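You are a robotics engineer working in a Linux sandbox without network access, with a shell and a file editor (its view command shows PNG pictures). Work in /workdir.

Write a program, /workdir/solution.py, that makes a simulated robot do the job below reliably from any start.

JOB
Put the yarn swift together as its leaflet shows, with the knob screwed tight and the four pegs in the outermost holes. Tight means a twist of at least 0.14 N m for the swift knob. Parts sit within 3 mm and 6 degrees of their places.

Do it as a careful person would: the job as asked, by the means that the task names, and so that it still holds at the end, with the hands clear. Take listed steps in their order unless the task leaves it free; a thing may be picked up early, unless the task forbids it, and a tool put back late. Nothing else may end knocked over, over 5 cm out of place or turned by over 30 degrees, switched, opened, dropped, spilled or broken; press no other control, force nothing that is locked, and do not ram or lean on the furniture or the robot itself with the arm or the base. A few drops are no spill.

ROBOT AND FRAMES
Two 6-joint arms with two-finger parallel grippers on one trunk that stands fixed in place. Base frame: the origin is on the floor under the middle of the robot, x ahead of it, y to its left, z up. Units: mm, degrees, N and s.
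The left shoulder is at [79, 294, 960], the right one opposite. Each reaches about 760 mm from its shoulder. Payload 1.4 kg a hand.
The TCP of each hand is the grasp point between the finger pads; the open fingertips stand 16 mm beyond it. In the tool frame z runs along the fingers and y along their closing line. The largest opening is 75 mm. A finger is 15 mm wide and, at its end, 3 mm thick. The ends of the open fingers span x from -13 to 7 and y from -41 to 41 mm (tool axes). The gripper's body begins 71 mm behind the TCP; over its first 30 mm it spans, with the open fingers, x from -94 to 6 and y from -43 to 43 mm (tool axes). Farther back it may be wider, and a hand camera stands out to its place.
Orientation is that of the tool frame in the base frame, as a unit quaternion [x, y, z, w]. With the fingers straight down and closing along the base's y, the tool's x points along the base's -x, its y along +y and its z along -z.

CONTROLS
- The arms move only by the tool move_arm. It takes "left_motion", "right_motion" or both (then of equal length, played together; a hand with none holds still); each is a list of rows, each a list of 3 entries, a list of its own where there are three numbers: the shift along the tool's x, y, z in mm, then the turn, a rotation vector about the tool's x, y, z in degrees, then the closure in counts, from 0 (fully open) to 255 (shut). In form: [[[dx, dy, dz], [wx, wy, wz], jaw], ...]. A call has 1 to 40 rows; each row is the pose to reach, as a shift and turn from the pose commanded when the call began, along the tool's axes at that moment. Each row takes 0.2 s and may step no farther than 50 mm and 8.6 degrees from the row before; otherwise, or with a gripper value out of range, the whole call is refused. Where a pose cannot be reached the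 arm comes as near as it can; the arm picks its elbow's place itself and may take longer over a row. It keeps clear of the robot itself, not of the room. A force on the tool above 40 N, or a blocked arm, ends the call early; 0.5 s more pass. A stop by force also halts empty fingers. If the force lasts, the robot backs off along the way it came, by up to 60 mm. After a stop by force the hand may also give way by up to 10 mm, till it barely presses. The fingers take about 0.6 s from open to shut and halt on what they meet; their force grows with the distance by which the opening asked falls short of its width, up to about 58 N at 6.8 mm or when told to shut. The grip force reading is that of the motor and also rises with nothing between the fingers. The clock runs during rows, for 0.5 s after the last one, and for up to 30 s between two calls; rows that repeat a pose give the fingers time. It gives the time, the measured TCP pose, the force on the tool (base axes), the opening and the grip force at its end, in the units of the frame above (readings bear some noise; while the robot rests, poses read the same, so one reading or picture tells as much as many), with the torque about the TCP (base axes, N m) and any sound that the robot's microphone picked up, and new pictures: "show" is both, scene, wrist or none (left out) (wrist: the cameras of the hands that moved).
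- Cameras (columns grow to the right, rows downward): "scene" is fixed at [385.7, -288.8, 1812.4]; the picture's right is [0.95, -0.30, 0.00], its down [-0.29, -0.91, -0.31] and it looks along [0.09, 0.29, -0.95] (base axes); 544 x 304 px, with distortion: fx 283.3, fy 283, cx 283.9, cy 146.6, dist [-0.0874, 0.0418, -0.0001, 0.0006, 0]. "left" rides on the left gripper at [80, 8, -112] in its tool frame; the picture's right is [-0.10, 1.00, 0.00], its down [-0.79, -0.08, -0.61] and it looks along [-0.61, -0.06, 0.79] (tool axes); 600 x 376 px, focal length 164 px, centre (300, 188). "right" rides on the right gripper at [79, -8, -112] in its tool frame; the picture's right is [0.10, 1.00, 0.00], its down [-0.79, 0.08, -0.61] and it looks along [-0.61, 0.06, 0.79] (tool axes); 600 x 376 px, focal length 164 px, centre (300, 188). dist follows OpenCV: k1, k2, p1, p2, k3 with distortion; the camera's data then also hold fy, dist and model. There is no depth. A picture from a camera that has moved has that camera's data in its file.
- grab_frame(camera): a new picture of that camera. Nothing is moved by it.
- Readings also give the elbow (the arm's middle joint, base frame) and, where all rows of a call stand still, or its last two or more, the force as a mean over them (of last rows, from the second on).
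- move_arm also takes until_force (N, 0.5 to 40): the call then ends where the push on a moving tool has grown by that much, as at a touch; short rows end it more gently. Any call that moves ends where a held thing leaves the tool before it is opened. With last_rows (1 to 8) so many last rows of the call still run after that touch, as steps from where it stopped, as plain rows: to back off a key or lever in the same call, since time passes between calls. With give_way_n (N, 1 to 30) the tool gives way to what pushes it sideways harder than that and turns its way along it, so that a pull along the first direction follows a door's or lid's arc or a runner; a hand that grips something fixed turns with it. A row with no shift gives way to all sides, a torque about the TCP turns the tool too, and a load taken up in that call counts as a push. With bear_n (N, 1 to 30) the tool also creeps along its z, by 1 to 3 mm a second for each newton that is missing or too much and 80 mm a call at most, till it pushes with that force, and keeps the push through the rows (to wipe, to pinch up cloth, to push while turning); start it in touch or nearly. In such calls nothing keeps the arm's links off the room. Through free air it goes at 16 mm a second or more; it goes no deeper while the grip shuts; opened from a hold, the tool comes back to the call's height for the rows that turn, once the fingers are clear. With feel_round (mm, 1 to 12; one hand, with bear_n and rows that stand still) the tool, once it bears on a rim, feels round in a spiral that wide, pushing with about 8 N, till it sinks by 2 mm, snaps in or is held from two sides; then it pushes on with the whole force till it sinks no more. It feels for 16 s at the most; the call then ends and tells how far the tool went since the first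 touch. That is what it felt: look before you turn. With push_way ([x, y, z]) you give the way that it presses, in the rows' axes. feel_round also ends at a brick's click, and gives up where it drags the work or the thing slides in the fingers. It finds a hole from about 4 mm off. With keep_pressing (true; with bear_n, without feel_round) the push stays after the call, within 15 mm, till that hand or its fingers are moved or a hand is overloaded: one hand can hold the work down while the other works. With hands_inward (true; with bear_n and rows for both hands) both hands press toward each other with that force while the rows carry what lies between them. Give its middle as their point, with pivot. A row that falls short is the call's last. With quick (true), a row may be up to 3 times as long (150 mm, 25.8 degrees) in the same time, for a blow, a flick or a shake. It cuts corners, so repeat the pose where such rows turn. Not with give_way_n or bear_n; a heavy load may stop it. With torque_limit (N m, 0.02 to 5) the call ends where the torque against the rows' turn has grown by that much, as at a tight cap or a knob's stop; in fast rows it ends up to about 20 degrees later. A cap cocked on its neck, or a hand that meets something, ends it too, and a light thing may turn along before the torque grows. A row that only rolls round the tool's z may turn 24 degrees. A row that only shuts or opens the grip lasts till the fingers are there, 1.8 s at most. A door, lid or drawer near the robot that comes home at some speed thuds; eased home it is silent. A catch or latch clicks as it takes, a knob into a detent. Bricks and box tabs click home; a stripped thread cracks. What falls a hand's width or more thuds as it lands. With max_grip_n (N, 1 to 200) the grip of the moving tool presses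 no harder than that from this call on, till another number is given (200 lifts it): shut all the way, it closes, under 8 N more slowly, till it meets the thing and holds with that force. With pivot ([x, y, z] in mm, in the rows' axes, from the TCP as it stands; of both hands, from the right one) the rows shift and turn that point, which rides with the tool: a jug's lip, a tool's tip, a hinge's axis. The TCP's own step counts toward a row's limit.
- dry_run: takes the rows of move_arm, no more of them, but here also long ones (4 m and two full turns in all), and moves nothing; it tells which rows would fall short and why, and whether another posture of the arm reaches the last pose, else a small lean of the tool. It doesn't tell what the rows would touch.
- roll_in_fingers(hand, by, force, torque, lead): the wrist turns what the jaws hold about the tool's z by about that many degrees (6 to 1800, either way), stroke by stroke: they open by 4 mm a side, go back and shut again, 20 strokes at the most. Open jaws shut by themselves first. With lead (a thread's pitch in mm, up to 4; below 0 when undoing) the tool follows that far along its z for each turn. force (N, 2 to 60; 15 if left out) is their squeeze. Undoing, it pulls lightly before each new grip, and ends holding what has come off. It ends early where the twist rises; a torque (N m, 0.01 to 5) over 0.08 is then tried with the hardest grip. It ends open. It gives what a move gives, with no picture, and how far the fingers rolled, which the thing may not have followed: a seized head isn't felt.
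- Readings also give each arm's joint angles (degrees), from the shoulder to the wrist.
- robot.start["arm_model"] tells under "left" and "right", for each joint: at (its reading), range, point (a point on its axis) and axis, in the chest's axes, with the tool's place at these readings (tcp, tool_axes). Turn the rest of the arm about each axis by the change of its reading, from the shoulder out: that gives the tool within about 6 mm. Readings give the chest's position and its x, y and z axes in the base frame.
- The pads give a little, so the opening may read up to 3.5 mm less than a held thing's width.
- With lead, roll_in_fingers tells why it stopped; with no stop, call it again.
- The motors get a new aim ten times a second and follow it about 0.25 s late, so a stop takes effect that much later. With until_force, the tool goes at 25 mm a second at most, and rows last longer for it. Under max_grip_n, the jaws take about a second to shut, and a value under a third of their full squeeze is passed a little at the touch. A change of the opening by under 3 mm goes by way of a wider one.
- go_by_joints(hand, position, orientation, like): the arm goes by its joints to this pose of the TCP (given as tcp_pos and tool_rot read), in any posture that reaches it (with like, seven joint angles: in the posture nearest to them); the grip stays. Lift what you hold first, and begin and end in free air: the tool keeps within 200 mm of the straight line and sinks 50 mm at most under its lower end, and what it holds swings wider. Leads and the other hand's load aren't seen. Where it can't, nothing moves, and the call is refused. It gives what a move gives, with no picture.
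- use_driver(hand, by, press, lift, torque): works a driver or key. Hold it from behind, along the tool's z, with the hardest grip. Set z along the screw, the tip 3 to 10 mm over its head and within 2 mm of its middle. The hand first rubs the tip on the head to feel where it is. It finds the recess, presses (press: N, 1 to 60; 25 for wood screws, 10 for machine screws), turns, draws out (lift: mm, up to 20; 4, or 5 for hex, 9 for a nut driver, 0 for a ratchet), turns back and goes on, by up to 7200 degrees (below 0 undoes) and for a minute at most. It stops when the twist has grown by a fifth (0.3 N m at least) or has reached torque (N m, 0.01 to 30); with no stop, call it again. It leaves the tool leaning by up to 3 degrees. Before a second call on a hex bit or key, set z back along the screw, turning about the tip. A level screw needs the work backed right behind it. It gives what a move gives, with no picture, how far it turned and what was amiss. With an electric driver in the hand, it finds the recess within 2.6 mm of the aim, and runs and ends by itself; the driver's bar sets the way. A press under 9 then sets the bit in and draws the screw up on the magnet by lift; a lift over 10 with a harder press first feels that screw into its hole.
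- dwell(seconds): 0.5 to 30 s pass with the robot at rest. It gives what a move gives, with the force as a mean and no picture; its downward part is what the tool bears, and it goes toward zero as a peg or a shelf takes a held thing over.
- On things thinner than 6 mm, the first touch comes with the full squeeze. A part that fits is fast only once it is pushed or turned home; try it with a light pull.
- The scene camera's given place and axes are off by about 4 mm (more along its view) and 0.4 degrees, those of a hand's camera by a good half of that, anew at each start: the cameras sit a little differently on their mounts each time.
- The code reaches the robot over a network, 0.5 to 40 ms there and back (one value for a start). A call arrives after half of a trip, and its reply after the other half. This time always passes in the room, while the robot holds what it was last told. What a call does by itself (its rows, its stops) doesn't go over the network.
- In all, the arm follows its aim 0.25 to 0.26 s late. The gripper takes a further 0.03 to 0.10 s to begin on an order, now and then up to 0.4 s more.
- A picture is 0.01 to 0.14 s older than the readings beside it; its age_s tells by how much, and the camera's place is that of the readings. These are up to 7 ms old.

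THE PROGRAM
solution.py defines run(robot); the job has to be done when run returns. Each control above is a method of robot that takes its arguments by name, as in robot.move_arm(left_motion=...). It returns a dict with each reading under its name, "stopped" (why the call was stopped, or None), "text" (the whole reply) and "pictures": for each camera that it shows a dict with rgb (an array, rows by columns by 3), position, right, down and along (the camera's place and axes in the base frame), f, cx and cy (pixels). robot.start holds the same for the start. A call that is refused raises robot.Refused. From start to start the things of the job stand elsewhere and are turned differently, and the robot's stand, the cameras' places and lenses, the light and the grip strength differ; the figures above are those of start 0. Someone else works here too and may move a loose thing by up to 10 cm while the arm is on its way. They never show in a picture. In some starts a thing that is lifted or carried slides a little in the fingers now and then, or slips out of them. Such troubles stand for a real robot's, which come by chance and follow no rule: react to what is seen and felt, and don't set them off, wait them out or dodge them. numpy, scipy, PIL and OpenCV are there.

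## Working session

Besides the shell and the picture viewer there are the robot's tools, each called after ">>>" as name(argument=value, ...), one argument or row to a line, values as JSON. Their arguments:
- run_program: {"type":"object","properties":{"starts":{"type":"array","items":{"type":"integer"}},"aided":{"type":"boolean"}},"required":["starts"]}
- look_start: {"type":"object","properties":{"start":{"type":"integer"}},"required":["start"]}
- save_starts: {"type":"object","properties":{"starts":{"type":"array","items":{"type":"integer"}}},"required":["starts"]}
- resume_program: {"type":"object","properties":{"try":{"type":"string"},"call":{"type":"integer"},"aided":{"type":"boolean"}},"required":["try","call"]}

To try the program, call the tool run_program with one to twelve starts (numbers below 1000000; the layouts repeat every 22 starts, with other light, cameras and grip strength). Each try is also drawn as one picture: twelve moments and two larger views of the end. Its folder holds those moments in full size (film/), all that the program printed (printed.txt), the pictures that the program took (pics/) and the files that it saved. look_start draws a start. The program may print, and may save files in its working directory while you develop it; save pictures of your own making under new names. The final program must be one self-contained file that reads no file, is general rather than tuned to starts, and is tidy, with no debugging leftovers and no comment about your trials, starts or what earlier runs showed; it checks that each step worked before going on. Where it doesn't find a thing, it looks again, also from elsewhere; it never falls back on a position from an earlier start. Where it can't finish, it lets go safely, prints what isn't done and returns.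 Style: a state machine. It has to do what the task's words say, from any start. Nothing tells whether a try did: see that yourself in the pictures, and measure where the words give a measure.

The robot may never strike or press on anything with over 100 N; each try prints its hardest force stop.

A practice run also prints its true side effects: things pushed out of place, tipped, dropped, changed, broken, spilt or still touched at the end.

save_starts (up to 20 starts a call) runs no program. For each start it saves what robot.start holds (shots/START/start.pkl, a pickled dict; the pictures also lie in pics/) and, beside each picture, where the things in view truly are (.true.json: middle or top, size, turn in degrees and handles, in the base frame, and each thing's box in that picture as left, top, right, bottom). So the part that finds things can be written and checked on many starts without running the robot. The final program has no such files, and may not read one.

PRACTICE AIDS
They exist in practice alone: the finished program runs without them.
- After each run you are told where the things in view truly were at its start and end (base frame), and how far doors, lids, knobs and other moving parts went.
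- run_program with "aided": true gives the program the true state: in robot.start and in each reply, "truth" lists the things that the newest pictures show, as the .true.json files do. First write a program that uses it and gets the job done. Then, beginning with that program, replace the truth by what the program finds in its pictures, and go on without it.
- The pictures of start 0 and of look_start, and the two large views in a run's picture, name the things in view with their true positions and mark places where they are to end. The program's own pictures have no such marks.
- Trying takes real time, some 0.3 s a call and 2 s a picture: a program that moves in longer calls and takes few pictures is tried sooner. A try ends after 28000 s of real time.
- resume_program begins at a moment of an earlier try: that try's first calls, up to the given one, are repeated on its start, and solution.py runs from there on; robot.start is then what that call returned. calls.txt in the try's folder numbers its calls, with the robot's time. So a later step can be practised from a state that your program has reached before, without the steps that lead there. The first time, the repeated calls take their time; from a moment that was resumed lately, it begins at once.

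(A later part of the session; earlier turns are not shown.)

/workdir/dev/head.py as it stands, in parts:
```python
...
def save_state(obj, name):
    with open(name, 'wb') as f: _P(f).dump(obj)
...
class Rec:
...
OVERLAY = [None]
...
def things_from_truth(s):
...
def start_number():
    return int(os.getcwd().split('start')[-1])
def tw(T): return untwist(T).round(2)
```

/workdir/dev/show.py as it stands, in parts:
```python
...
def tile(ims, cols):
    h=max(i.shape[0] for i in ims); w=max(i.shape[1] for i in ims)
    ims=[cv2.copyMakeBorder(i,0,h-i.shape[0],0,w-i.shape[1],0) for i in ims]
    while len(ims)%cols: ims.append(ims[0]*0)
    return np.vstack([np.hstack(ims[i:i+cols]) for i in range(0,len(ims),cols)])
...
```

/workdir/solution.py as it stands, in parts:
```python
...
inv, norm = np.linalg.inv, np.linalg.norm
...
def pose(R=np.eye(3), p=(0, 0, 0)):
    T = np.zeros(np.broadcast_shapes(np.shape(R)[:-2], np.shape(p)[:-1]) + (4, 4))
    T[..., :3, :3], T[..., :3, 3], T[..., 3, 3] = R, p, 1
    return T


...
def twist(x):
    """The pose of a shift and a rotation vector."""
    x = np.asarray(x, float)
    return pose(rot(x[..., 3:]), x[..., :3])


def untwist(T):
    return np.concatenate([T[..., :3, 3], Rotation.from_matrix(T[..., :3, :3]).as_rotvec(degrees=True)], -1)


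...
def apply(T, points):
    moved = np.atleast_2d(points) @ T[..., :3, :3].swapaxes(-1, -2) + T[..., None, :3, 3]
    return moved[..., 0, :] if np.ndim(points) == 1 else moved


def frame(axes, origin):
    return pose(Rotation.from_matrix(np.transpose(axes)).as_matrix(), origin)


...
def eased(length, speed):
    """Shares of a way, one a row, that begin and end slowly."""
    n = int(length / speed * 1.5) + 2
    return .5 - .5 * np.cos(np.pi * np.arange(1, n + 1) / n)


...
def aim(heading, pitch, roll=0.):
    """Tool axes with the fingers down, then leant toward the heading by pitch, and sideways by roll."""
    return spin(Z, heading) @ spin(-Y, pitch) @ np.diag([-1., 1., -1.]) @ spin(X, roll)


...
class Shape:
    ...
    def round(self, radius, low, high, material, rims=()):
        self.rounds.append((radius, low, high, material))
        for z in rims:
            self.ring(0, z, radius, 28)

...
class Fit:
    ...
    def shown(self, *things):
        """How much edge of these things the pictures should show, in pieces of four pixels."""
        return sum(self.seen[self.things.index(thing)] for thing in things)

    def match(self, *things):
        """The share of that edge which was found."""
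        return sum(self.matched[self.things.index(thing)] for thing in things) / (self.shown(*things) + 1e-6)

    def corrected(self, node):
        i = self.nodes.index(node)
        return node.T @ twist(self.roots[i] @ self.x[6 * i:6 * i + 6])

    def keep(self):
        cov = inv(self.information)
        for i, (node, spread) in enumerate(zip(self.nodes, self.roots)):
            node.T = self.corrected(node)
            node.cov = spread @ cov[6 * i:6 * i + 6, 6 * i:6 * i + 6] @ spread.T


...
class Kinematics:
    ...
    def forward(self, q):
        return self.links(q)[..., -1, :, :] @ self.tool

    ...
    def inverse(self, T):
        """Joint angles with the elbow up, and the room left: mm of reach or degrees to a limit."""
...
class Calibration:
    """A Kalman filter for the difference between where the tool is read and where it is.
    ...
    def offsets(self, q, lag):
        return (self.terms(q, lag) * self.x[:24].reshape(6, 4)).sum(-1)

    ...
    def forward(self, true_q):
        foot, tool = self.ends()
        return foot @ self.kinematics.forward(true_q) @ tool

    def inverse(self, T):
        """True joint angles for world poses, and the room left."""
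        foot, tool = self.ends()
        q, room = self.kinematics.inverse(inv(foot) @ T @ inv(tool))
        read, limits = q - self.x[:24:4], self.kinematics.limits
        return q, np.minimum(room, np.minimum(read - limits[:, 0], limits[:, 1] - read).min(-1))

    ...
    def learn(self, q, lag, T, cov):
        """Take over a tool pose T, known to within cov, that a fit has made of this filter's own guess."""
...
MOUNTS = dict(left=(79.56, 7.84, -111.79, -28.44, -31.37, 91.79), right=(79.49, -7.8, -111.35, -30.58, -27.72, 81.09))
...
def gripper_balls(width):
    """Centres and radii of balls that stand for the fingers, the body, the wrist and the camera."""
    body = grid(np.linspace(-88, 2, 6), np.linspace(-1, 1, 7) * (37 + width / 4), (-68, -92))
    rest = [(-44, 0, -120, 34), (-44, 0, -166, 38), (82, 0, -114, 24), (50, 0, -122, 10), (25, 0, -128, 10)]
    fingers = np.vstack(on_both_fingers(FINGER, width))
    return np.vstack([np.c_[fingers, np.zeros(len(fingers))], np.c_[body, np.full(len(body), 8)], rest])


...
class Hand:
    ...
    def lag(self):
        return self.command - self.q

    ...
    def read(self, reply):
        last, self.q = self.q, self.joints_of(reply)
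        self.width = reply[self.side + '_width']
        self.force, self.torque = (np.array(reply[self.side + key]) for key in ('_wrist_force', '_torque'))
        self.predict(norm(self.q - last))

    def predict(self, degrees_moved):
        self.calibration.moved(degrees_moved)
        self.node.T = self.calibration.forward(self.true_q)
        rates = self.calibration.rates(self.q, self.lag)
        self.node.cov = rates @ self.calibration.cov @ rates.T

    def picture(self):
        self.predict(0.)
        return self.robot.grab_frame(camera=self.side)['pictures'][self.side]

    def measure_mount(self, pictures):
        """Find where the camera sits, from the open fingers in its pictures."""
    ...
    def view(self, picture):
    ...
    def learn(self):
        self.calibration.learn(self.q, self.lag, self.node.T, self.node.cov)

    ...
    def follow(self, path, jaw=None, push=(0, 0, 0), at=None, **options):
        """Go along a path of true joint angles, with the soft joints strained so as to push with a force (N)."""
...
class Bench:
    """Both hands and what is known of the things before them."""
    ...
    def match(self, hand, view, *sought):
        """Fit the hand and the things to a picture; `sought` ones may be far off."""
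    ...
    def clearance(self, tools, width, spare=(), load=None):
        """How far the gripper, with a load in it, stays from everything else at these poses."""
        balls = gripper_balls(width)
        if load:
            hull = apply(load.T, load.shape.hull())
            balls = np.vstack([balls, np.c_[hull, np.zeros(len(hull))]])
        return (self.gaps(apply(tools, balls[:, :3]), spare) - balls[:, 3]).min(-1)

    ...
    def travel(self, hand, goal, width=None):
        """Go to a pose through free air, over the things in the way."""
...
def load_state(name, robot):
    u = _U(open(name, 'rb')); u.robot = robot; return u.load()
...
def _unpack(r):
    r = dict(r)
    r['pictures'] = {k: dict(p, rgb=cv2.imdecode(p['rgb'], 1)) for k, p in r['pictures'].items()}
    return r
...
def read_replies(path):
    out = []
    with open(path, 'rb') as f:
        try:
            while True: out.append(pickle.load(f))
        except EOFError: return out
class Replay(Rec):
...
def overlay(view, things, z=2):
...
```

```bash
cd /workdir; cat > dev/x9.py <<'E'
def run(robot):
    robot = Rec(robot); OVERLAY[0] = (robot, 'ov')
    s = start_number(); b = Bench(robot); L, R = b.hands; b.things = th = things_from_truth(s)
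    for t in th.values(): t.cov *= .1
    cy = th['board'].T[1, 3]; cx = th['board'].T[0, 3]
    h, o, sg = (R, L, -1) if s % 2 == 0 else (L, R, 1)
    q = o.calibration.inverse(pose(aim(0, 12), (290, -sg * 480, 980)))[0]; o.follow(o.true_q + np.outer(eased(5 * abs(q - o.true_q).max(), 30), q - o.true_q))
    pics = [robot.start['pictures'][h.side]]
    T = pose(aim(-sg * 30, 10), (400, cy * .5 + sg * 300, 980))
    q = h.calibration.inverse(T)[0]; h.follow(h.true_q + np.outer(eased(5 * abs(q - h.true_q).max(), 30), q - h.true_q))
    pics.append(h.picture()); print(h.side, h.measure_mount(pics), tw(inv(twist(MOUNTS[h.side])) @ h.mount.T))
    rng = np.random.default_rng(s); data = []
    def shot():
        pic = h.picture(); h.node.cov = h.node.cov + np.diag([36, 36, 36, 2, 2, 2.]); T0 = h.T.copy(); view = h.view(pic); f = b.match(h, view)
        m = f.match(*f.things); print(robot.n, h.q.round(), f'{m:.2f}/{f.shown(*f.things):.0f}', tw(inv(T0) @ f.corrected(h.node)))
        if m > .65:
            f.keep(); data.append((robot.n, h.q.copy(), h.lag.copy(), h.T.copy(), h.node.cov.copy(), m))
            h.calibration.cov[36:, 36:] += np.diag([36, 36, 36, 2, 2, 2.]); h.learn()
    shot(); poses = []
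    while len(poses) < 44:
        p = np.array([rng.uniform(300, 640), cy + sg * rng.uniform(-100, 330), rng.uniform(915, 980)])
        T = pose(aim(rng.uniform(-130, 130), rng.uniform(-20, 45), rng.uniform(-25, 25)), p)
        q, room = h.calibration.inverse(T); C = T @ h.mount.T
        hit = C[:3, 3] + C[:3, 2] * (749 - C[2, 3]) / C[2, 2]
        if room > 6 and b.clearance(T, 75) > 35 and C[2, 2] < -.5 and abs(hit[0] - cx) < 170 and abs(hit[1] - cy) < 300 and apply(T, gripper_balls(75)[:, :3])[:, 0].max() < cx + 160 and apply(T, gripper_balls(75)[:, :3])[:, 0].min() > 220: poses.append((q, T))
    while poses:
        q, T = poses.pop(int(np.argmin([norm(q - h.true_q) for q, _ in poses])))
        try: b.travel(h, T); shot()
        except Trouble as e: print(e)
    save_state((data, h.kinematics, h.mount.T), 'data.pkl')
E
dev/mk dev/head.py dev/x9.py; python -c "exec(open('solution.py').read())"
```

```text
(no output)
```

>>> run_program(
  starts=[0,1],
)

```text
start 0: the program ran to its end; ended at 133 s after 93 calls; force stops 0; side effects: none; picture: runs/021_start0/film.png
truly, at the start (base frame, mm): cross foot middle [373.0, -214.0, 759.0], turned 83.0 degrees; nylon spacer middle [526.0, -386.0, 757.0], turned -2.0 degrees; wooden washer middle [543.0, -237.0, 755.0], turned 76.0 degrees; swift arm middle [587.0, 53.0, 758.0], turned -90.0 degrees; swift arm middle [648.0, -7.0, 758.0], turned -90.0 degrees; skein peg middle [472.0, 353.0, 816.0], turned -90.0 degrees; skein peg middle [472.0, 303.0, 816.0], turned -90.0 degrees; skein peg middle [472.0, 253.0, 816.0], turned -90.0 degrees; skein peg middle [472.0, 203.0, 816.0], turned -90.0 degrees; swift knob middle [565.0, -291.0, 759.0], turned -40.0 degrees; swift base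 middle [472.0, 23.0, 790.0], turned -45.0 degrees; blue parts board middle [522.0, 23.0, 754.0], turned -90.0 degrees
truly, at the end (base frame, mm): cross foot middle [373.0, -214.0, 759.0], turned 83.0 degrees; nylon spacer middle [526.0, -386.0, 757.0], turned -2.0 degrees; wooden washer middle [543.0, -237.0, 755.0], turned 76.0 degrees; swift arm middle [587.0, 53.0, 758.0], turned -90.0 degrees; swift arm middle [648.0, -7.0, 758.0], turned -90.0 degrees; skein peg middle [472.0, 353.0, 816.0], turned -90.0 degrees; skein peg middle [472.0, 303.0, 816.0], turned -90.0 degrees; skein peg middle [472.0, 253.0, 816.0], turned -90.0 degrees; skein peg middle [472.0, 203.0, 816.0], turned -90.0 degrees; swift knob middle [565.0, -291.0, 759.0], turned -40.0 degrees; swift base middle [472.0, 23.0, 790.0], turned -45.0 degrees; blue parts board middle [522.0, 23.0, 754.0], turned -90.0 degrees
0.35  0.66  0.29  0.05 -0.19]
32 [  5.  27.  77.  67.  99. -26.] 0.94/507 [ 0.52 -0.09  0.81 -0.22 -0.45  0.09]
34 [ 21.  33.  79.  81. 102.   2.] 0.89/448 [-0.72  0.07  2.15 -0.27 -0.76  0.24]
36 [ 43.  35.  74.  78. 114.  -0.] 0.84/362 [ 1.07  1.69  1.97  0.02 -0.37  0.24]
38 [48. 39. 67. 84. 99.  6.] 0.89/351 [-0.54 -0.04  0.83 -0.11 -0.68 -0.12]
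40 [ 57.  35.  62.  73. 109. -19.] 0.94/449 [-0.91  1.24  0.36 -0.09  0.34  0.04]
42 [ 54.  33.  67.  73. 100. -37.] 0.94/420 [-1.47  1.3   0.38  0.05 -0.05 -0.14]
44 [ 45.  37.  71.  81. 107. -57.] 0.94/476 [-1.45  0.82  0.6   0.12 -0.23  0.08]
46 [ 40.  24.  84.  72.  87. -19.] 0.95/411 [-0.5   0.89 -0.57  0.26  0.03 -0.21]
48 [ 42.  20.  93.  52.  82. -23.] 0.93/501 [ 0.2  -0.72 -0.35  0.1  -0.    0.16]
50 [ 19.  17.  98.  55.  78. -17.] 0.85/437 [ 0.33  0.46 -0.88  0.16 -0.13 -0.1 ]
52 [ 8. 25. 86. 72. 72. -3.] 0.87/420 [ 0.45 -1.01  0.51  0.13 -0.31 -0.14]
54 [30. 37. 71. 69. 68.  9.] 0.91/461 [ 0.46 -1.37  0.67  0.17 -0.25  0.11]
56 [32. 34. 72. 79. 79. 29.] 0.90/446 [-0.88 -0.87  1.6  -0.19 -0.32 -0.07]
58 [41. 32. 74. 70. 86. 26.] 0.90/525 [ 0.8   0.92 -0.34  0.12  0.1   0.17]
60 [30. 44. 58. 71. 69. 37.] 0.93/540 [ 1.21 -1.7   1.42  0.03 -0.31 -0.21]
62 [21. 40. 64. 75. 79. 56.] 0.95/668 [-0.27 -0.78  0.49 -0.07  0.03  0.07]
64 [31. 48. 57. 68. 71. 77.] 0.93/603 [-1.15 -1.92  0.54 -0.07 -0.3   0.1 ]
66 [25. 63. 25. 86. 75. 59.] 0.10/660 [-16.99  -0.01  -1.58  -0.93  -2.04  -0.1 ]
68 [14. 33. 84. 61. 66. 66.] 0.18/566 [-3.92 -3.21  6.28  1.78 -2.01  1.29]
70 [16. 18. 90. 78. 81. 47.] 0.92/578 [-0.93  0.25 -0.35 -0.29 -0.22  0.03]
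72 [19.  7. 99. 68. 84. 51.] 0.92/639 [-0.16  0.01 -0.82 -0.03 -0.02  0.07]
74 [ 24.   5. 102.  65.  92.  55.] 0.90/644 [-0.07  0.22 -0.54 -0.19  0.04 -0.02]
76 [ 17.  14. 105.  52.  77.  60.] 0.90/565 [-0.16 -0.69 -0.82 -0.17 -0.16 -0.07]
78 [  7.   8. 100.  72.  80.  32.] 0.89/599 [ 0.27  0.16 -0.25 -0.03  0.   -0.12]
80 [ 31.  14. 103.  67. 106. -19.] 0.91/217 [-0.36  0.54 -0.96 -0.17 -0.03  0.21]
82 [ 41.   2. 118.  41. 101. -42.] 0.90/382 [-0.23  0.15 -1.18 -0.01  0.09 -0.03]
84 [ -3.  10. 103.  77.  65. -62.] 0.86/340 [ 0.09 -1.   -0.13  0.41 -0.12 -0.32]
86 [ 10.  55.  37.  72.  81. -97.] 0.88/381 [ 0.39  0.44 -2.54  0.66  0.08  0.11]
89 [ 24.  25.  87.  65.  84. 104.] 0.95/455 [-0.64  0.09 -0.06 -0.08 -0.12  0.11]
91 [41. 17. 98. 58. 84. 99.] 0.93/484 [-0.32 -0.14 -0.26 -0.28 -0.12  0.04]
93 [ 11.  12. 101.  56.  79. 105.] 0.96/408 [-0.37  0.28 -0.66  0.15  0.05  0.  ]

start 1: the program ran to its end; ended at 125 s after 92 calls; force stops 0; side effects: none; picture: runs/021_start1/film.png
truly, at the start (base frame, mm): cross foot middle [391.0, -382.0, 759.0], turned -104.0 degrees; nylon spacer middle [568.0, -408.0, 760.0], turned 27.0 degrees; wooden washer middle [631.0, -457.0, 755.0], turned -116.0 degrees; swift arm middle [587.0, -97.0, 758.0], turned -90.0 degrees; swift arm middle [648.0, -157.0, 758.0], turned -90.0 degrees; skein peg middle [472.0, 203.0, 816.0], turned -90.0 degrees; skein peg middle [472.0, 153.0, 816.0], turned -90.0 degrees; skein peg middle [472.0, 103.0, 816.0], turned -90.0 degrees; skein peg middle [472.0, 53.0, 816.0], turned -90.0 degrees; swift knob middle [536.0, -468.0, 759.0], turned 136.0 degrees; swift base middle [472.0, -127.0, 790.0], turned -45.0 degrees; blue parts board middle [522.0, -127.0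, 754.0], turned -90.0 degrees
truly, at the end (base frame, mm): cross foot middle [391.0, -382.0, 759.0], turned -104.0 degrees; nylon spacer middle [568.0, -408.0, 760.0], turned 27.0 degrees; wooden washer middle [631.0, -457.0, 755.0], turned -116.0 degrees; swift arm middle [587.0, -97.0, 758.0], turned -90.0 degrees; swift arm middle [648.0, -157.0, 758.0], turned -90.0 degrees; skein peg middle [472.0, 203.0, 816.0], turned -90.0 degrees; skein peg middle [472.0, 153.0, 816.0], turned -90.0 degrees; skein peg middle [472.0, 103.0, 816.0], turned -90.0 degrees; skein peg middle [472.0, 53.0, 816.0], turned -90.0 degrees; swift knob middle [536.0, -468.0, 759.0], turned 136.0 degrees; swift base middle [472.0, -127.0, 790.0], turned -45.0 degrees; blue parts board middle [522.0, -127.0, 754.0], turned -90.0 degrees; yarn swift leaflet middle [835.0, -53.0, 873.0], turned -91.0 degrees
]
30 [ 24.  53.  40.  69.  71. -98.] 0.90/567 [ 0.99 -0.13 -0.67  0.37  0.09 -0.22]
32 [ 30.  12.  98.  46. 103. -89.] 0.91/270 [-0.68  0.52 -0.23  0.11 -0.17  0.14]
34 [ 21.  -2. 109.  47.  88. -18.] 0.88/340 [ 0.79 -1.27  0.11 -0.01 -0.29  0.15]
36 [35. 18. 91. 47. 80. 17.] 0.87/550 [ 0.58  0.86 -0.93 -0.46  0.13 -0.04]
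38 [40. 20. 88. 49. 74. 18.] 0.87/527 [ 0.52  1.34  0.68 -0.38 -0.07  0.03]
40 [48. 22. 87. 49. 77. 20.] 0.86/475 [ 0.79  1.21  0.61 -0.22  0.01  0.18]
42 [24. 24. 89. 66. 74. 15.] 0.90/265 [-1.11 -0.93 -1.52  0.03 -0.38 -0.17]
44 [11. 25. 89. 66. 72.  9.] 0.89/377 [-1.57 -1.15 -0.61  0.1  -0.13  0.14]
46 [25. 29. 78. 63. 99. 12.] 0.91/570 [-0.11  0.06 -1.07  0.07  0.04 -0.17]
48 [29. 37. 68. 68. 91. 11.] 0.90/570 [-0.65  1.23 -0.52 -0.12 -0.07 -0.19]
50 [31. 36. 68. 69. 74. -6.] 0.88/458 [ 0.39  0.05  0.44 -0.32  0.21 -0.13]
52 [35. 23. 75. 63. 84. -8.] 0.89/492 [ 1.15 -0.5  -0.05 -0.04  0.05  0.06]
54 [ 29.  34.  73.  81.  67. -27.] 0.93/342 [-2.14  0.47 -0.5  -0.56 -0.17 -0.01]
56 [39. 38. 59. 72. 89. 34.] 0.89/584 [ 0.23  0.7  -0.81 -0.24  0.05 -0.08]
58 [48. 36. 66. 64. 83. 48.] 0.90/429 [ 0.03  1.36  0.97 -0.56 -0.21  0.04]
60 [45. 26. 78. 62. 91. 42.] 0.88/480 [ 1.54 -0.97 -0.22 -0.07  0.12  0.09]
62 [52. 32. 69. 60. 99. 31.] 0.85/567 [ 0.31  0.86  0.02 -0.28  0.14 -0.06]
64 [ 49.  23.  84.  53. 101.  54.] 0.89/634 [ 1.32 -0.23  0.   -0.06 -0.13  0.3 ]
66 [ 45.  26.  82.  56. 103.  71.] 0.82/569 [ 0.23  0.32 -0.79  0.03 -0.07  0.07]
68 [ 43.  20.  91.  56. 107.  68.] 0.82/525 [-0.07 -0.47 -0.08 -0.06  0.16 -0.23]
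70 [ 44.  16. 100.  36.  98.  69.] 0.86/543 [-0.56  1.19  0.29 -0.26 -0.1   0.08]
72 [39. 17. 91. 49. 88. 46.] 0.87/563 [ 0.99 -0.25 -0.7  -0.08 -0.08  0.03]
74 [ 38.  10. 110.  32.  77.  30.] 0.91/481 [ 0.21 -0.09 -0.16 -0.18  0.17  0.16]
76 [38. 36. 70. 71. 66. 54.] 0.91/253 [-1.25  0.47 -1.43 -0.36 -0.16 -0.08]
78 [30. 31. 79. 77. 74. 75.] 0.89/454 [-1.45 -2.33  0.17  0.28 -0.07  0.11]
80 [45. 30. 74. 63. 91. 76.] 0.80/524 [ 0.35  1.57  0.14 -0.35 -0.07 -0.05]
82 [52. 39. 61. 58. 72. 71.] 0.88/364 [-0.1   0.57  0.41 -0.6  -0.27 -0.21]
84 [36. 42. 54. 77. 81. 81.] 0.88/557 [-0.14  0.11  0.15  0.21  0.09  0.17]
86 [ 30.  36.  69.  74.  72. 106.] 0.90/505 [ 0.29 -0.55 -0.06 -0.12 -0.21 -0.07]
88 [ 56.  40.  57.  62.  86. 108.] 0.89/333 [ 1.6   0.63  0.35 -0.34 -0.77 -0.12]
90 [14. 52. 39. 68. 72. 87.] 0.87/397 [ 1.41 -0.2  -0.98 -0.26  0.4  -0.19]
92 [36. 44. 43. 79. 86. 34.] 0.91/634 [-0.58  0.32 -0.26 -0.16  0.27 -0.22]
```

```bash
cd /workdir; cat > dev/t18.py <<'E'
exec(open('/workdir/solution.py').read())
from scipy.optimize import least_squares
for run in ('021_start0','021_start1'):
    data,K,M=load_state(f'runs/{run}/data.pkl',None)
    n,q,lag,T,cov,m=map(np.array,zip(*data))
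    E=untwist(inv(K.forward(q))@T)
    print(run,len(n),'raw err mean',E.mean(0),'std',E.std(0))
    W=T[:,:3,3]-K.forward(q)[:,:3,3]; print(' world pos err',W.mean(0),W.std(0))
    for name,S in (('now',Calibration.SIGMA[:36]),('wide joints',np.r_[np.c_[[6]*6, [.4] * 6, (.2, .1, .1, .1, .1, .1), [.3] * 6].ravel(),.1,.1,.1,.01,.01,.01,1,1,1,.3,.3,.3]),('wide all',np.r_[np.c_[[6]*6, [3] * 6, [.3]*6, [3] * 6].ravel(),.1,.1,.1,.01,.01,.01,1,1,1,.3,.3,.3]),('wide+foot',np.r_[np.c_[[6]*6, [.4] * 6, (.2, .1, .1, .1, .1, .1), [.3] * 6].ravel(),30,30,30,2,2,2,1,1,1,.3,.3,.3]),('wide+tool',np.r_[np.c_[[6]*6, [.4] * 6, (.2, .1, .1, .1, .1, .1), [.3] * 6].ravel(),.1,.1,.1,.01,.01,.01,10,10,10,3,3,3])):
        C=Calibration(K)
        def res(x,full=False):
            C.x[:36]=x*S; e=untwist(inv(C.forward(q+C.offsets(q,lag)))@T)
            return e if full else np.r_[(e/[.6,.6,.6,.15,.15,.15]).ravel(),x]
        r=least_squares(res,np.zeros(36),loss='soft_l1'); e=res(r.x,True)
        print(name,'rms',e.std(0),'\n   off',C.x[:24:4],'scale',C.x[1:24:4],'play',C.x[2:24:4],'sag',C.x[3:24:4],'\n   foot',C.x[24:30],'tool',C.x[30:36])
E
python dev/t18.py; head -30 runs/021_start0/printed.txt; grep -n "^6[4-9]\|^ *6[4-9]" runs/021_start0/calls.txt | cut -c1-200
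```

```text
021_start0 43 raw err mean [-2.97  5.66 -2.61  1.26 -3.1   2.47] std [6.81 4.75 4.75 3.95 2.45 1.22]
 world pos err [-4.19  7.78  2.37] [3.19 4.87 4.65]
now rms [0.36 0.38 0.55 0.15 0.13 0.08] 
   off [-0.02  0.08 -0.32 -4.82  0.45  2.58] scale [-0.06  0.01 -0.39 -0.7  -0.45 -0.02] play [-0.17 -0.02 -0.02 -0.04 -0.06 -0.02] sag [-0.   -0.03 -0.09  0.22  0.19 -0.  ] 
   foot [-24.    -1.07  -0.82  -0.17  -0.4   -0.02] tool [-0.35 -0.15  0.4  -0.09 -0.07  0.02]
wide joints rms [0.47 0.5  1.02 0.22 0.18 0.1 ] 
   off [ 0.03 -1.09  1.38 -5.45  0.78  2.77] scale [ 0.31  0.31 -0.64 -0.8  -0.4   0.01] play [-0.17 -0.05 -0.02 -0.04 -0.08 -0.06] sag [-0.    0.09 -0.26  0.27  0.19  0.05] 
   foot [-20.03   0.01  -0.01  -0.01  -0.01   0.  ] tool [-0.23 -0.03 -0.39 -0.11 -0.08  0.01]
wide all rms [0.49 0.5  1.02 0.23 0.17 0.11] 
   off [ 0.02 -1.82  2.18 -5.54  0.78  2.79] scale [ 0.35  0.03 -0.62 -0.7  -0.09  0.01] play [-0.16 -0.05 -0.02 -0.03 -0.08 -0.07] sag [ 0.    0.55 -1.1   1.21  0.72  0.4 ] 
   foot [-19.65   0.02  -0.01  -0.01  -0.01   0.  ] tool [-0.08 -0.02 -0.47 -0.09 -0.    0.01]
wide+foot rms [0.36 0.38 0.55 0.15 0.13 0.08] 
   off [-0.04  0.1  -0.33 -4.83  0.44  2.59] scale [-0.06  0.01 -0.39 -0.69 -0.45 -0.02] play [-0.17 -0.02 -0.02 -0.05 -0.06 -0.02] sag [ 0.   -0.03 -0.08  0.22  0.19 -0.  ] 
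   foot [-24.04  -1.09  -0.77  -0.17  -0.41  -0.  ] tool [-0.35 -0.16  0.4  -0.09 -0.07  0.02]
wide+tool rms [0.47 0.5  1.03 0.22 0.18 0.1 ] 
   off [ 0.03 -1.1   1.42 -5.49  0.79  2.27] scale [ 0.31  0.29 -0.64 -0.79 -0.39  0.01] play [-0.17 -0.05 -0.02 -0.04 -0.08 -0.06] sag [-0.    0.1  -0.27  0.26  0.17  0.05] 
   foot [-20.     0.01  -0.01  -0.01  -0.01   0.  ] tool [-0.24  0.36 -0.55 -0.11 -0.08  0.51]
021_start1 45 raw err mean [ 1.39  3.59  3.21 -1.62  1.04 -3.52] std [6.89 5.8  2.49 2.15 1.79 0.63]
 world pos err [ 1.8   8.03 -5.1 ] [2.66 2.1  2.67]
now rms [0.55 0.58 0.43 0.09 0.11 0.08] 
   off [0.01 0.96 0.76 2.16 1.09 3.59] scale [ 0.13  0.14 -0.18 -0.15 -0.32  0.  ] play [-0.2  -0.04 -0.02 -0.03 -0.05 -0.07] sag [ 0.    0.08 -0.07  0.94  0.35  0.05] 
   foot [11.57  0.21 -2.41  0.   -1.52 -0.01] tool [ 0.27  0.1  -0.76 -0.13 -0.06 -0.02]
wide joints rms [0.93 1.2  1.08 0.23 0.24 0.17] 
   off [-0.03  1.11 -1.42  2.28  1.83  3.14] scale [-0.25 -0.27 -0.02 -0.23  0.09 -0.03] play [-0.16 -0.05 -0.06 -0.05 -0.01 -0.07] sag [ 0.    0.06  0.75  0.15  0.3  -0.01] 
   foot [ 3.28 -0.01  0.01  0.02 -0.02 -0.  ] tool [-0.05  0.32 -1.95 -0.19 -0.18 -0.03]
wide all rms [0.92 1.22 1.09 0.22 0.23 0.18] 
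   off [-0.05  1.28 -1.7   2.05  1.83  3.13] scale [-0.24 -0.11  0.05  0.13  0.9  -0.05] play [-0.16 -0.06 -0.07 -0.05 -0.03 -0.07] sag [ 0.   -0.04  1.03  0.57  1.8  -0.74] 
   foot [ 3.13 -0.01  0.02  0.01 -0.02  0.  ] tool [ 0.44  0.36 -1.91 -0.2   0.01 -0.03]
wide+foot rms [0.55 0.58 0.43 0.09 0.11 0.08] 
   off [0.02 0.98 0.76 2.18 1.09 3.6 ] scale [ 0.13  0.15 -0.18 -0.15 -0.33  0.  ] play [-0.2  -0.04 -0.02 -0.03 -0.05 -0.07] sag [-0.    0.07 -0.08  0.94  0.34  0.05] 
   foot [11.62  0.21 -2.48 -0.01 -1.54 -0.  ] tool [ 0.27  0.11 -0.75 -0.13 -0.06 -0.01]
wide+tool rms [0.94 1.2  1.08 0.23 0.24 0.17] 
   off [-0.02  1.12 -1.35  2.2   1.83  2.57] scale [-0.28 -0.32 -0.04 -0.21  0.1  -0.03] play [-0.16 -0.06 -0.06 -0.05 -0.01 -0.07] sag [ 0.    0.07  0.71  0.16  0.25 -0.02] 
   foot [ 3.2  -0.01  0.01  0.02 -0.02  0.  ] tool [-0.05 -0.11 -2.38 -0.2  -0.18 -0.6 ]
right True [-2.19 -2.95 -3.43  0.03  0.06  0.13]
4 [  3.  16.  86.  70.  85. -27.] 0.92/368 [ 0.61  0.46 -4.01  3.18 -4.98  2.36]
6 [ 18.  20.  88.  71.  83. -25.] 0.88/376 [-0.14  3.49  2.13  0.37 -0.54  0.06]
8 [ 29.  27.  88.  74.  78. -35.] 0.95/357 [-1.19  2.01  3.66  0.57 -0.54  0.14]
10 [ 36.  23.  84.  69.  83. -53.] 0.97/485 [-1.66  2.94  0.74  0.11 -0.04  0.2 ]
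12 [ 31.  37.  68.  62.  93. -56.] 0.89/421 [-1.32  4.33  1.02 -0.07 -0.19 -0.2 ]
14 [ 42.  37.  68.  63.  85. -78.] 0.95/413 [ 0.06 -0.21  1.02  0.38  0.22  0.27]
16 [ 36.  33.  76.  64.  99. -82.] 0.91/480 [-2.66  1.08 -0.19 -0.   -0.33 -0.17]
18 [ 26.  22.  88.  65. 103. -91.] 0.92/359 [-1.17  0.38 -0.86  0.36 -0.    0.1 ]
20 [ 24.  27.  90.  55. 105. -94.] 0.91/357 [-0.2   1.66 -0.17  0.17  0.04  0.06]
22 [  16.   12.  101.   60.   87. -103.] 0.93/398 [-0.53  0.3  -1.48  0.41  0.29 -0.12]
24 [   8.   17.   92.   59.   91. -112.] 0.92/299 [-0.39  0.47  0.16  0.07  0.04  0.02]
26 [ 10.  17. 102.  49.  87. -76.] 0.88/304 [ 1.73  0.75 -1.3   0.32  0.1   0.  ]
28 [ 28.  16.  94.  69. 104. -66.] 0.93/333 [-1.51  0.45  0.03  0.2  -0.23  0.13]
30 [  7.  30.  74.  72.  84. -58.] 0.87/318 [ 1.04  0.35  0.66  0.29  0.05 -0.19]
32 [  5.  27.  77.  67.  99. -26.] 0.94/507 [ 0.52 -0.09  0.81 -0.22 -0.45  0.09]
34 [ 21.  33.  79.  81. 102.   2.] 0.89/448 [-0.72  0.07  2.15 -0.27 -0.76  0.24]
36 [ 43.  35.  74.  78. 114.  -0.] 0.84/362 [ 1.07  1.69  1.97  0.02 -0.37  0.24]
38 [48. 39. 67. 84. 99.  6.] 0.89/351 [-0.54 -0.04  0.83 -0.11 -0.68 -0.12]
40 [ 57.  35.  62.  73. 109. -19.] 0.94/449 [-0.91  1.24  0.36 -0.09  0.34  0.04]
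42 [ 54.  33.  67.  73. 100. -37.] 0.94/420 [-1.47  1.3   0.38  0.05 -0.05 -0.14]
44 [ 45.  37.  71.  81. 107. -57.] 0.94/476 [-1.45  0.82  0.6   0.12 -0.23  0.08]
46 [ 40.  24.  84.  72.  87. -19.] 0.95/411 [-0.5   0.89 -0.57  0.26  0.03 -0.21]
48 [ 42.  20.  93.  52.  82. -23.] 0.93/501 [ 0.2  -0.72 -0.35  0.1  -0.    0.16]
50 [ 19.  17.  98.  55.  78. -17.] 0.85/437 [ 0.33  0.46 -0.88  0.16 -0.13 -0.1 ]
52 [ 8. 25. 86. 72. 72. -3.] 0.87/420 [ 0.45 -1.01  0.51  0.13 -0.31 -0.14]
54 [30. 37. 71. 69. 68.  9.] 0.91/461 [ 0.46 -1.37  0.67  0.17 -0.25  0.11]
56 [32. 34. 72. 79. 79. 29.] 0.90/446 [-0.88 -0.87  1.6  -0.19 -0.32 -0.07]
58 [41. 32. 74. 70. 86. 26.] 0.90/525 [ 0.8   0.92 -0.34  0.12  0.1   0.17]
60 [30. 44. 58. 71. 69. 37.] 0.93/540 [ 1.21 -1.7   1.42  0.03 -0.31 -0.21]
64:64 83.3 s grab_frame
65:65 86.1 s move_arm
66:66 86.1 s grab_frame
67:67 90.0 s move_arm
68:68 90.0 s grab_frame
69:69 92.5 s move_arm
```

```bash
cd /workdir; cat > dev/t19.py <<'E'
exec(open('/workdir/solution.py').read())
import sys; sys.path.insert(0,'dev'); from show import tile
log={x[0]:x for x in read_replies('runs/021_start0/replies.pkl')}
for n in (63,65,67,69):
    r=log[n][3]; print(n,r['text'][:900].replace('\n',' | '))
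cv2.imwrite('v/s.png',tile([_unpack(log[n][3])['pictures']['right']['rgb'][::-1,::-1,::-1].copy() for n in (64,66,68,70)],2))
E
python dev/t19.py
```

```text
63 t: 83.3 | left_tcp_pos: [288.2, 481.1, 980.6] | left_tool_rot: [0.0, 0.994, 0.0, 0.109] | left_wrist_force: [1.2, 0.4, -0.8] | left_torque: [0.01, 0.06, -0.03] | left_width: 74.9 | left_grip_force: 0.0 | left_joint angles: [-37.6, 2.5, 0.0, 100.8, 66.7, 82.4, -36.9] | left_elbow: [84.9, 319.0, 1223.9] | right_tcp_pos: [425.2, 33.6, 912.7] | right_tool_rot: [0.376, 0.909, 0.147, -0.102] | right_wrist_force: [-3.3, -2.4, -1.0] | right_torque: [-0.02, -0.04, 0.02] | right_width: 74.9 | right_grip_force: 0.2 | right_joint angles: [31.2, 48.1, 0.0, 57.5, 67.5, 70.6, 77.4] | right_elbow: [245.2, -188.2, 1136.0] | right joints allow a turn about the tool's z of: [40.0, -200.0] | chest position: [0.1, -0.0, 960.1] | chest axes: [[1.0, 0.0, 0.0], [0.0, 1.0, 0.0], [0.0, 0.0, 1.0]]
65 t: 86.1 | left_tcp_pos: [288.2, 481.1, 980.6] | left_tool_rot: [0.0, 0.994, 0.0, 0.109] | left_wrist_force: [1.5, 1.2, 0.5] | left_torque: [-0.01, 0.01, 0.01] | left_width: 74.9 | left_grip_force: 0.1 | left_joint angles: [-37.6, 2.5, 0.0, 100.8, 66.7, 82.4, -36.9] | left_elbow: [84.9, 319.0, 1223.9] | right_tcp_pos: [481.6, -19.9, 923.9] | right_tool_rot: [0.288, 0.947, 0.135, -0.048] | right_wrist_force: [7.7, 2.8, -0.1] | right_torque: [-0.01, 0.1, -0.05] | right_width: 74.9 | right_grip_force: 0.1 | right_joint angles: [24.5, 63.0, 0.0, 24.7, 86.0, 74.7, 59.1] | right_elbow: [292.0, -194.1, 1080.0] | right joints allow a turn about the tool's z of: [50.0, 0.0] | chest position: [0.1, -0.0, 960.1] | chest axes: [[1.0, 0.0, 0.0], [0.0, 1.0, 0.0], [0.0, 0.0, 1.0]]
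67 t: 90.0 | left_tcp_pos: [288.2, 481.1, 980.6] | left_tool_rot: [0.0, 0.994, 0.0, 0.109] | left_wrist_force: [1.0, 0.1, 0.4] | left_torque: [0.0, 0.04, 0.03] | left_width: 74.9 | left_grip_force: 0.1 | left_joint angles: [-37.6, 2.5, 0.0, 100.8, 66.6, 82.4, -36.9] | left_elbow: [84.9, 319.0, 1223.9] | right_tcp_pos: [422.4, -100.4, 912.2] | right_tool_rot: [0.419, 0.884, 0.169, -0.118] | right_wrist_force: [-2.2, -0.7, -1.9] | right_torque: [-0.05, -0.07, 0.04] | right_width: 74.9 | right_grip_force: 0.0 | right_joint angles: [14.3, 33.5, 0.0, 83.4, 61.0, 66.3, 65.4] | right_elbow: [220.9, -258.9, 1180.0] | right joints allow a turn about the tool's z of: [50.0, -190.0] | chest position: [0.1, -0.0, 960.1] | chest axes: [[1.0, 0.0, 0.0], [0.0, 1.0, 0.0], [0.0, 0.0, 1.0]]
69 t: 92.5 | left_tcp_pos: [288.2, 481.1, 980.7] | left_tool_rot: [0.0, 0.994, 0.0, 0.109] | left_wrist_force: [1.4, -0.7, -0.3] | left_torque: [-0.02, 0.02, 0.01] | left_width: 74.9 | left_grip_force: 0.0 | left_joint angles: [-37.6, 2.5, 0.0, 100.8, 66.6, 82.4, -36.9] | left_elbow: [84.9, 319.0, 1223.9] | right_tcp_pos: [329.6, -164.5, 963.8] | right_tool_rot: [0.268, 0.959, 0.036, -0.086] | right_wrist_force: [3.0, 0.3, 0.3] | right_torque: [0.03, 0.01, -0.04] | right_width: 74.9 | right_grip_force: 0.0 | right_joint angles: [15.9, 17.8, 0.0, 90.2, 78.3, 81.3, 46.6] | right_elbow: [157.0, -271.8, 1211.1] | right joints allow a turn about the tool's z of: [70.0, -170.0] | chest position: [0.1, -0.0, 960.1] | chest axes: [[1.0, 0.0, 0.0], [0.0, 1.0, 0.0], [0.0, 0.0, 1.0]]
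```

View /workdir/v/s.png

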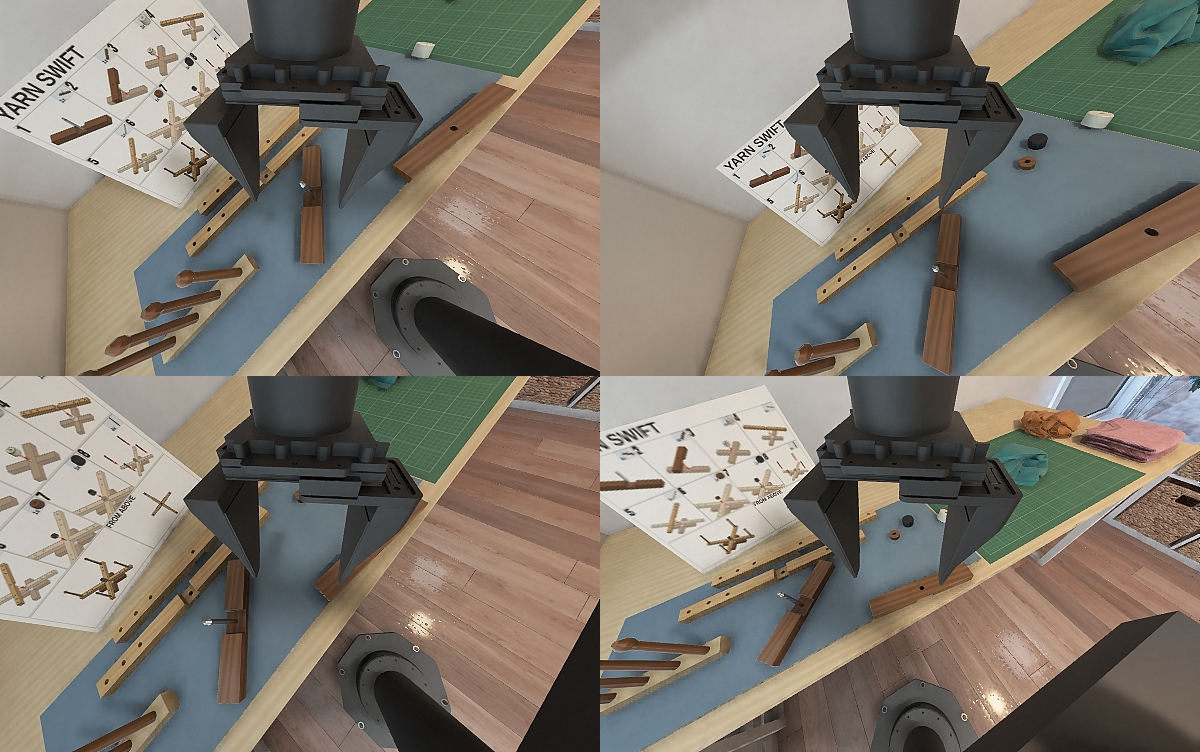

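```bash
cd /workdir; cat dev/show.py; cat > dev/t19.py <<'E'
exec(open('/workdir/solution.py').read())
from scipy.optimize import least_squares
import sys; sys.path.insert(0,'dev'); from show import tile
rp=Replay('runs/021_start0/replies.pkl'); log=rp.log
data,K,M=load_state(f'runs/021_start0/data.pkl',None)
n,q,lag,T,cov,m=map(np.array,zip(*data)); S=Calibration.SIGMA[:36]
b=Bench(rp); h=b.hands[1]; h.mount.T=M; C=h.calibration; b.things=things_from_truth(0)
def res(x):
    C.x[:36]=x*S; e=untwist(inv(C.forward(q+C.offsets(q,lag)))@T)
    return np.r_[(e/[.6,.6,.6,.15,.15,.15]).ravel(),x]
res(least_squares(res,np.zeros(36),loss='soft_l1').x); C.cov*=.001
ims=[]
for k in (64,66,68,70):
    h.read(log[k-1][3]); h.command=h.q; h.predict(0); print(h.q, log[k-1][3]['right_joint angles'])
    view=h.view(_unpack(log[k][3])['pictures']['right']); ims.append(overlay(view,list(b.things.values()),1)[::-1,::-1].copy())
    for sig in ([1,1,1,.2,.2,.2],[3,3,3,.5,.5,.5],[6,6,6,1.4,1.4,1.4],[12,12,12,3,3,3]):
        h.node.cov=np.diag(np.square(sig)); f=b.match(h,view); print(k,sig,f'{f.match(*f.things):.2f}',tw(inv(h.T)@f.corrected(h.node)))
cv2.imwrite('v/s.png',tile(ims,2))
E
python dev/t19.py
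```

```text
import sys, pickle, cv2, numpy as np
def tile(ims, cols):
    h=max(i.shape[0] for i in ims); w=max(i.shape[1] for i in ims)
    ims=[cv2.copyMakeBorder(i,0,h-i.shape[0],0,w-i.shape[1],0) for i in ims]
    while len(ims)%cols: ims.append(ims[0]*0)
    return np.vstack([np.hstack(ims[i:i+cols]) for i in range(0,len(ims),cols)])
if __name__=='__main__':
    log=pickle.load(open(sys.argv[1],'rb')); idx=eval(sys.argv[2]); z=float(sys.argv[3]); cols=int(sys.argv[4])
    box=eval(sys.argv[5]) if len(sys.argv)>5 else (0,0,600,376)
    ims=[]
    for i in idx:
        im=log[i]['pic']['rgb'][box[1]:box[3],box[0]:box[2],::-1][::-1,::-1]
        im=cv2.resize(im,None,fx=z,fy=z,interpolation=cv2.INTER_CUBIC)
        cv2.putText(im,f"{i} {log[i]['tag']}",(5,20),0,0.6,(0,0,255),2); ims.append(im)
    cv2.imwrite('/workdir/v/s.png',tile(ims,cols))
[31.26 48.06 57.46 67.51 70.54 77.38] [31.2, 48.1, 0.0, 57.5, 67.5, 70.6, 77.4]
64 [1, 1, 1, 0.2, 0.2, 0.2] 0.93 [-1.06 -0.94 -0.17 -0.03 -0.15  0.1 ]
64 [3, 3, 3, 0.5, 0.5, 0.5] 0.93 [-1.27 -1.19 -0.3  -0.05 -0.13  0.09]
64 [6, 6, 6, 1.4, 1.4, 1.4] 0.93 [-1.26 -1.22 -0.29 -0.06 -0.14  0.09]
64 [12, 12, 12, 3, 3, 3] 0.93 [-1.27 -1.23 -0.3  -0.06 -0.14  0.09]
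[24.5  62.88 24.99 85.86 74.73 59.15] [24.5, 63.0, 0.0, 24.7, 86.0, 74.7, 59.1]
66 [1, 1, 1, 0.2, 0.2, 0.2] 0.12 [-0.95  0.53 -0.01 -0.06 -0.05 -0.19]
66 [3, 3, 3, 0.5, 0.5, 0.5] 0.12 [-1.51  0.8   1.44 -0.15 -0.05 -0.19]
66 [6, 6, 6, 1.4, 1.4, 1.4] 0.12 [-14.08   0.05  -4.81  -0.92  -1.75   1.59]
66 [12, 12, 12, 3, 3, 3] 0.58 [-10.62  27.78 -33.08  -8.07  -2.44  -2.62]
[14.38 33.43 83.51 60.95 66.29 65.52] [14.3, 33.5, 0.0, 83.4, 61.0, 66.3, 65.4]
68 [1, 1, 1, 0.2, 0.2, 0.2] 0.11 [-0.66  0.95  0.32 -0.1   0.01 -0.2 ]
68 [3, 3, 3, 0.5, 0.5, 0.5] 0.16 [ 0.75 -7.89  2.9   0.78 -0.14 -0.39]
68 [6, 6, 6, 1.4, 1.4, 1.4] 0.17 [ 0.7  -8.07  6.55  0.91 -1.    1.61]
68 [12, 12, 12, 3, 3, 3] 0.93 [  4.28 -29.26  17.19   4.32   1.69   1.59]
[15.89 17.76 90.29 78.26 81.34 46.62] [15.9, 17.8, 0.0, 90.2, 78.3, 81.3, 46.6]
70 [1, 1, 1, 0.2, 0.2, 0.2] 0.92 [-0.52 -0.11 -0.02 -0.1  -0.05  0.13]
70 [3, 3, 3, 0.5, 0.5, 0.5] 0.92 [-0.73 -0.22  0.13 -0.12 -0.03  0.12]
70 [6, 6, 6, 1.4, 1.4, 1.4] 0.92 [-0.78 -0.24  0.17 -0.12 -0.03  0.11]
70 [12, 12, 12, 3, 3, 3] 0.92 [-0.79 -0.24  0.17 -0.12 -0.03  0.11]
```

View /workdir/v/s.png

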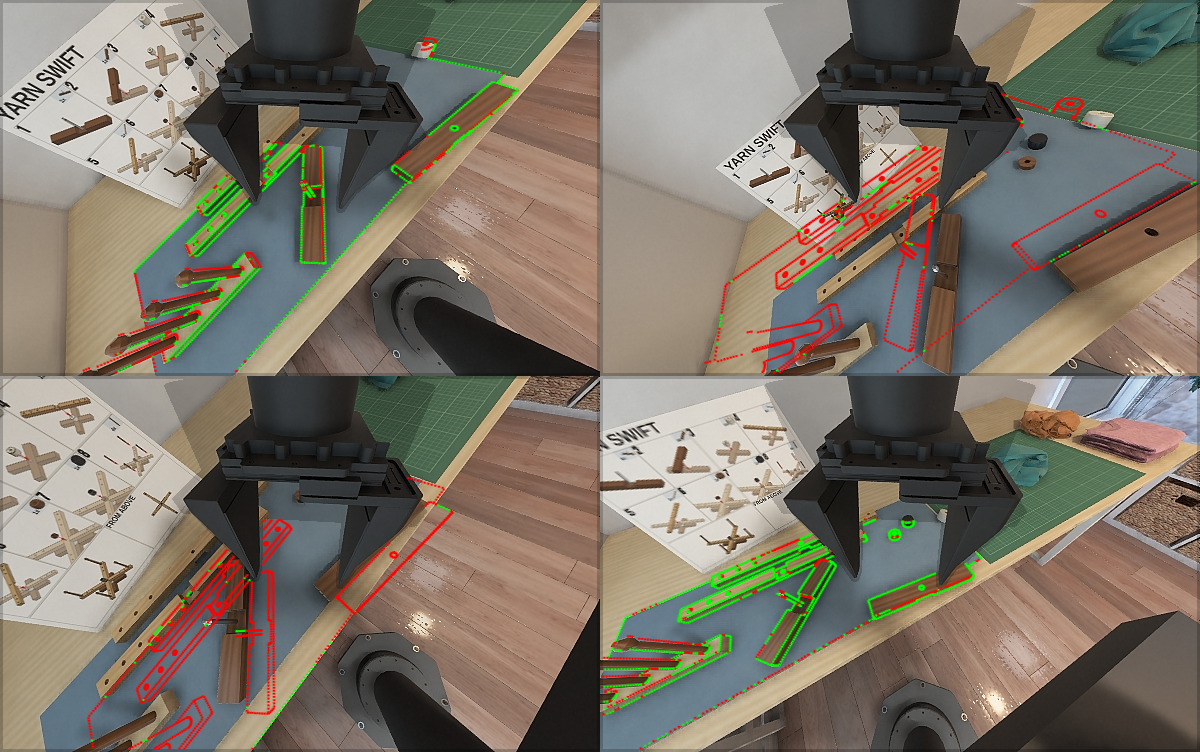

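```bash
cd /workdir; cat > dev/t20.py <<'E'
exec(open('/workdir/solution.py').read())
rp=Replay('runs/021_start0/replies.pkl'); log=rp.log
P=lambda r,side='right': pose(Rotation.from_quat(r[side+'_tool_rot']).as_matrix(), r[side+'_tcp_pos'])
for k in (62,64,66,68,70):
    p=log[k][3]['pictures']['right']; C=frame([p['right'],p['down'],p['along']],p['position'])
    print(k,{a:b for a,b in p.items() if a not in('rgb','right','down','along')}, tw(inv(P(log[k-1][3]))@C), log[k][3].get('text'))
for k in (65,67):
    print(k,log[k][2].keys()); 
    for r in log[k][2]['right_motion']: print('   ',np.array(r[0]),np.array(r[1]))
E
python dev/t20.py; ls runs/021_start0/pics | sed -n 60,72p
```

```text
62 {'position': array([ 368.1,  -69.5, 1051.2]), 'f': 163.5, 'cx': 300.0, 'cy': 188.0, 'age_s': 0.027} [  79.79   -7.27 -111.21  -30.44  -27.85   81.22] taken
64 {'position': array([ 372.8,   42.1, 1038.8]), 'f': 163.5, 'cx': 300.0, 'cy': 188.0, 'age_s': 0.038} [  79.38   -7.64 -111.17  -30.52  -27.85   81.17] taken
66 {'position': array([ 413.1,  -15.2, 1041.4]), 'f': 163.5, 'cx': 300.0, 'cy': 188.0, 'age_s': 0.037} [  79.14   -7.71 -110.45  -30.57  -27.8    81.12] taken
68 {'position': array([ 374.6,  -93.5, 1040. ]), 'f': 163.5, 'cx': 300.0, 'cy': 188.0, 'age_s': 0.035} [  79.3    -7.69 -110.99  -30.56  -27.85   81.03] taken
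70 {'position': array([ 275.1, -143.4, 1087.8]), 'f': 163.5, 'cx': 300.0, 'cy': 188.0, 'age_s': 0.036} [  79.42   -7.49 -111.48  -30.47  -27.77   81.12] taken
65 dict_keys(['right_motion'])
    [-9.75 -2.36 -1.85] [ 0.53 -0.87 -0.63]
    [-19.43   0.66  -7.24] [ 0.26 -2.09 -1.95]
    [-30.23   4.84 -15.5 ] [-0.24 -3.08 -4.07]
    [-43.02   8.31 -25.27] [-0.74 -4.3  -6.56]
    [-55.77  10.21 -35.01] [-1.16 -5.56 -9.04]
    [-66.52  10.59 -43.2 ] [ -1.43  -6.65 -11.12]
    [-73.64  10.22 -48.61] [ -1.57  -7.39 -12.51]
    [-76.12   9.98 -50.5 ] [ -1.62  -7.65 -13.  ]
    [-76.12   9.98 -50.5 ] [ -1.62  -7.65 -13.  ]
67 dict_keys(['right_motion'])
    [ 2.57 -7.14  6.15] [1.52 1.51 0.92]
    [ 3.   -7.95  4.5 ] [1.11 2.23 2.3 ]
    [  1.57 -11.86   2.46] [0.89 2.67 3.47]
    [ -0.22 -17.85  -0.15] [0.58 3.23 4.97]
    [ -1.81 -25.89  -3.  ] [0.21 3.89 6.78]
    [ -2.64 -35.76  -5.76] [-0.22  4.62  8.77]
    [ -2.41 -47.    -8.16] [-0.67  5.36 10.82]
    [ -1.12 -58.87 -10.03] [-1.12  6.09 12.8 ]
    [  1.   -70.45 -11.34] [-1.55  6.76 14.62]
    [  3.51 -80.75 -12.12] [-1.91  7.32 16.15]
    [  5.85 -88.85 -12.52] [-2.2   7.75 17.31]
    [  7.51 -94.02 -12.67] [-2.38  8.01 18.03]
    [  8.11 -95.8  -12.71] [-2.44  8.1  18.28]
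    [  8.11 -95.8  -12.71] [-2.44  8.1  18.28]
065_right.png
067_right.json
067_right.png
069_right.json
069_right.png
072_right.json
072_right.png
074_right.json
074_right.png
077_right.json
077_right.png
079_right.json
079_right.png
```

```bash
cd /workdir; python - <<'E'
src=open('dev/t19.py').read().split('ims=[]')[0]
exec(src)
for k,g in ((66,[-10.62,27.78,-33.08,-8.07,-2.44,-2.62]),(68,[4.28,-29.26,17.19,4.32,1.69,1.59])):
    h.read(log[k-1][3]); h.command=h.q; h.predict(0); T0=h.T.copy(); view=h.view(_unpack(log[k][3])['pictures']['right'])
    h.node.T=T0@twist(g)
    for it in range(3):
        h.node.cov=np.diag(np.square([8,8,8,2,2,2])); f=b.match(h,view); h.node.T=f.corrected(h.node)
    print(k,f'{f.match(*f.things):.2f}',tw(inv(T0)@h.T),'world',h.T[:3,3],T0[:3,3],'\n   q', C.inverse(h.T)[0], C.inverse(T0)[0])
for k in (63,69):
    h.read(log[k][3]); print(k,h.T[:3,3],h.true_q)
E
```

```text
66 0.87 [ -4.13  29.72 -35.71  -7.4   -3.65  -2.2 ] world [496.57  -3.59 967.7 ] [479.06 -12.96 925.5 ] 
   q [24.49 63.39 15.42 81.1  75.08 61.73] [24.45 62.89 25.04 80.51 75.35 61.72]
68 0.93 [  4.25 -29.28  17.15   4.32   1.7    1.6 ] world [ 395.4  -103.72  891.41] [420.56 -97.51 913.72] 
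   q [14.41 33.22 88.65 55.64 67.04 67.79] [14.34 33.46 83.11 55.93 66.99 68.08]
63 [420.35  43.1  915.56] [31.38 48.12 57.19 62.48 71.27 79.96]
69 [ 328.75 -158.94  961.13] [16.02 17.78 89.86 73.04 81.95 49.16]
```

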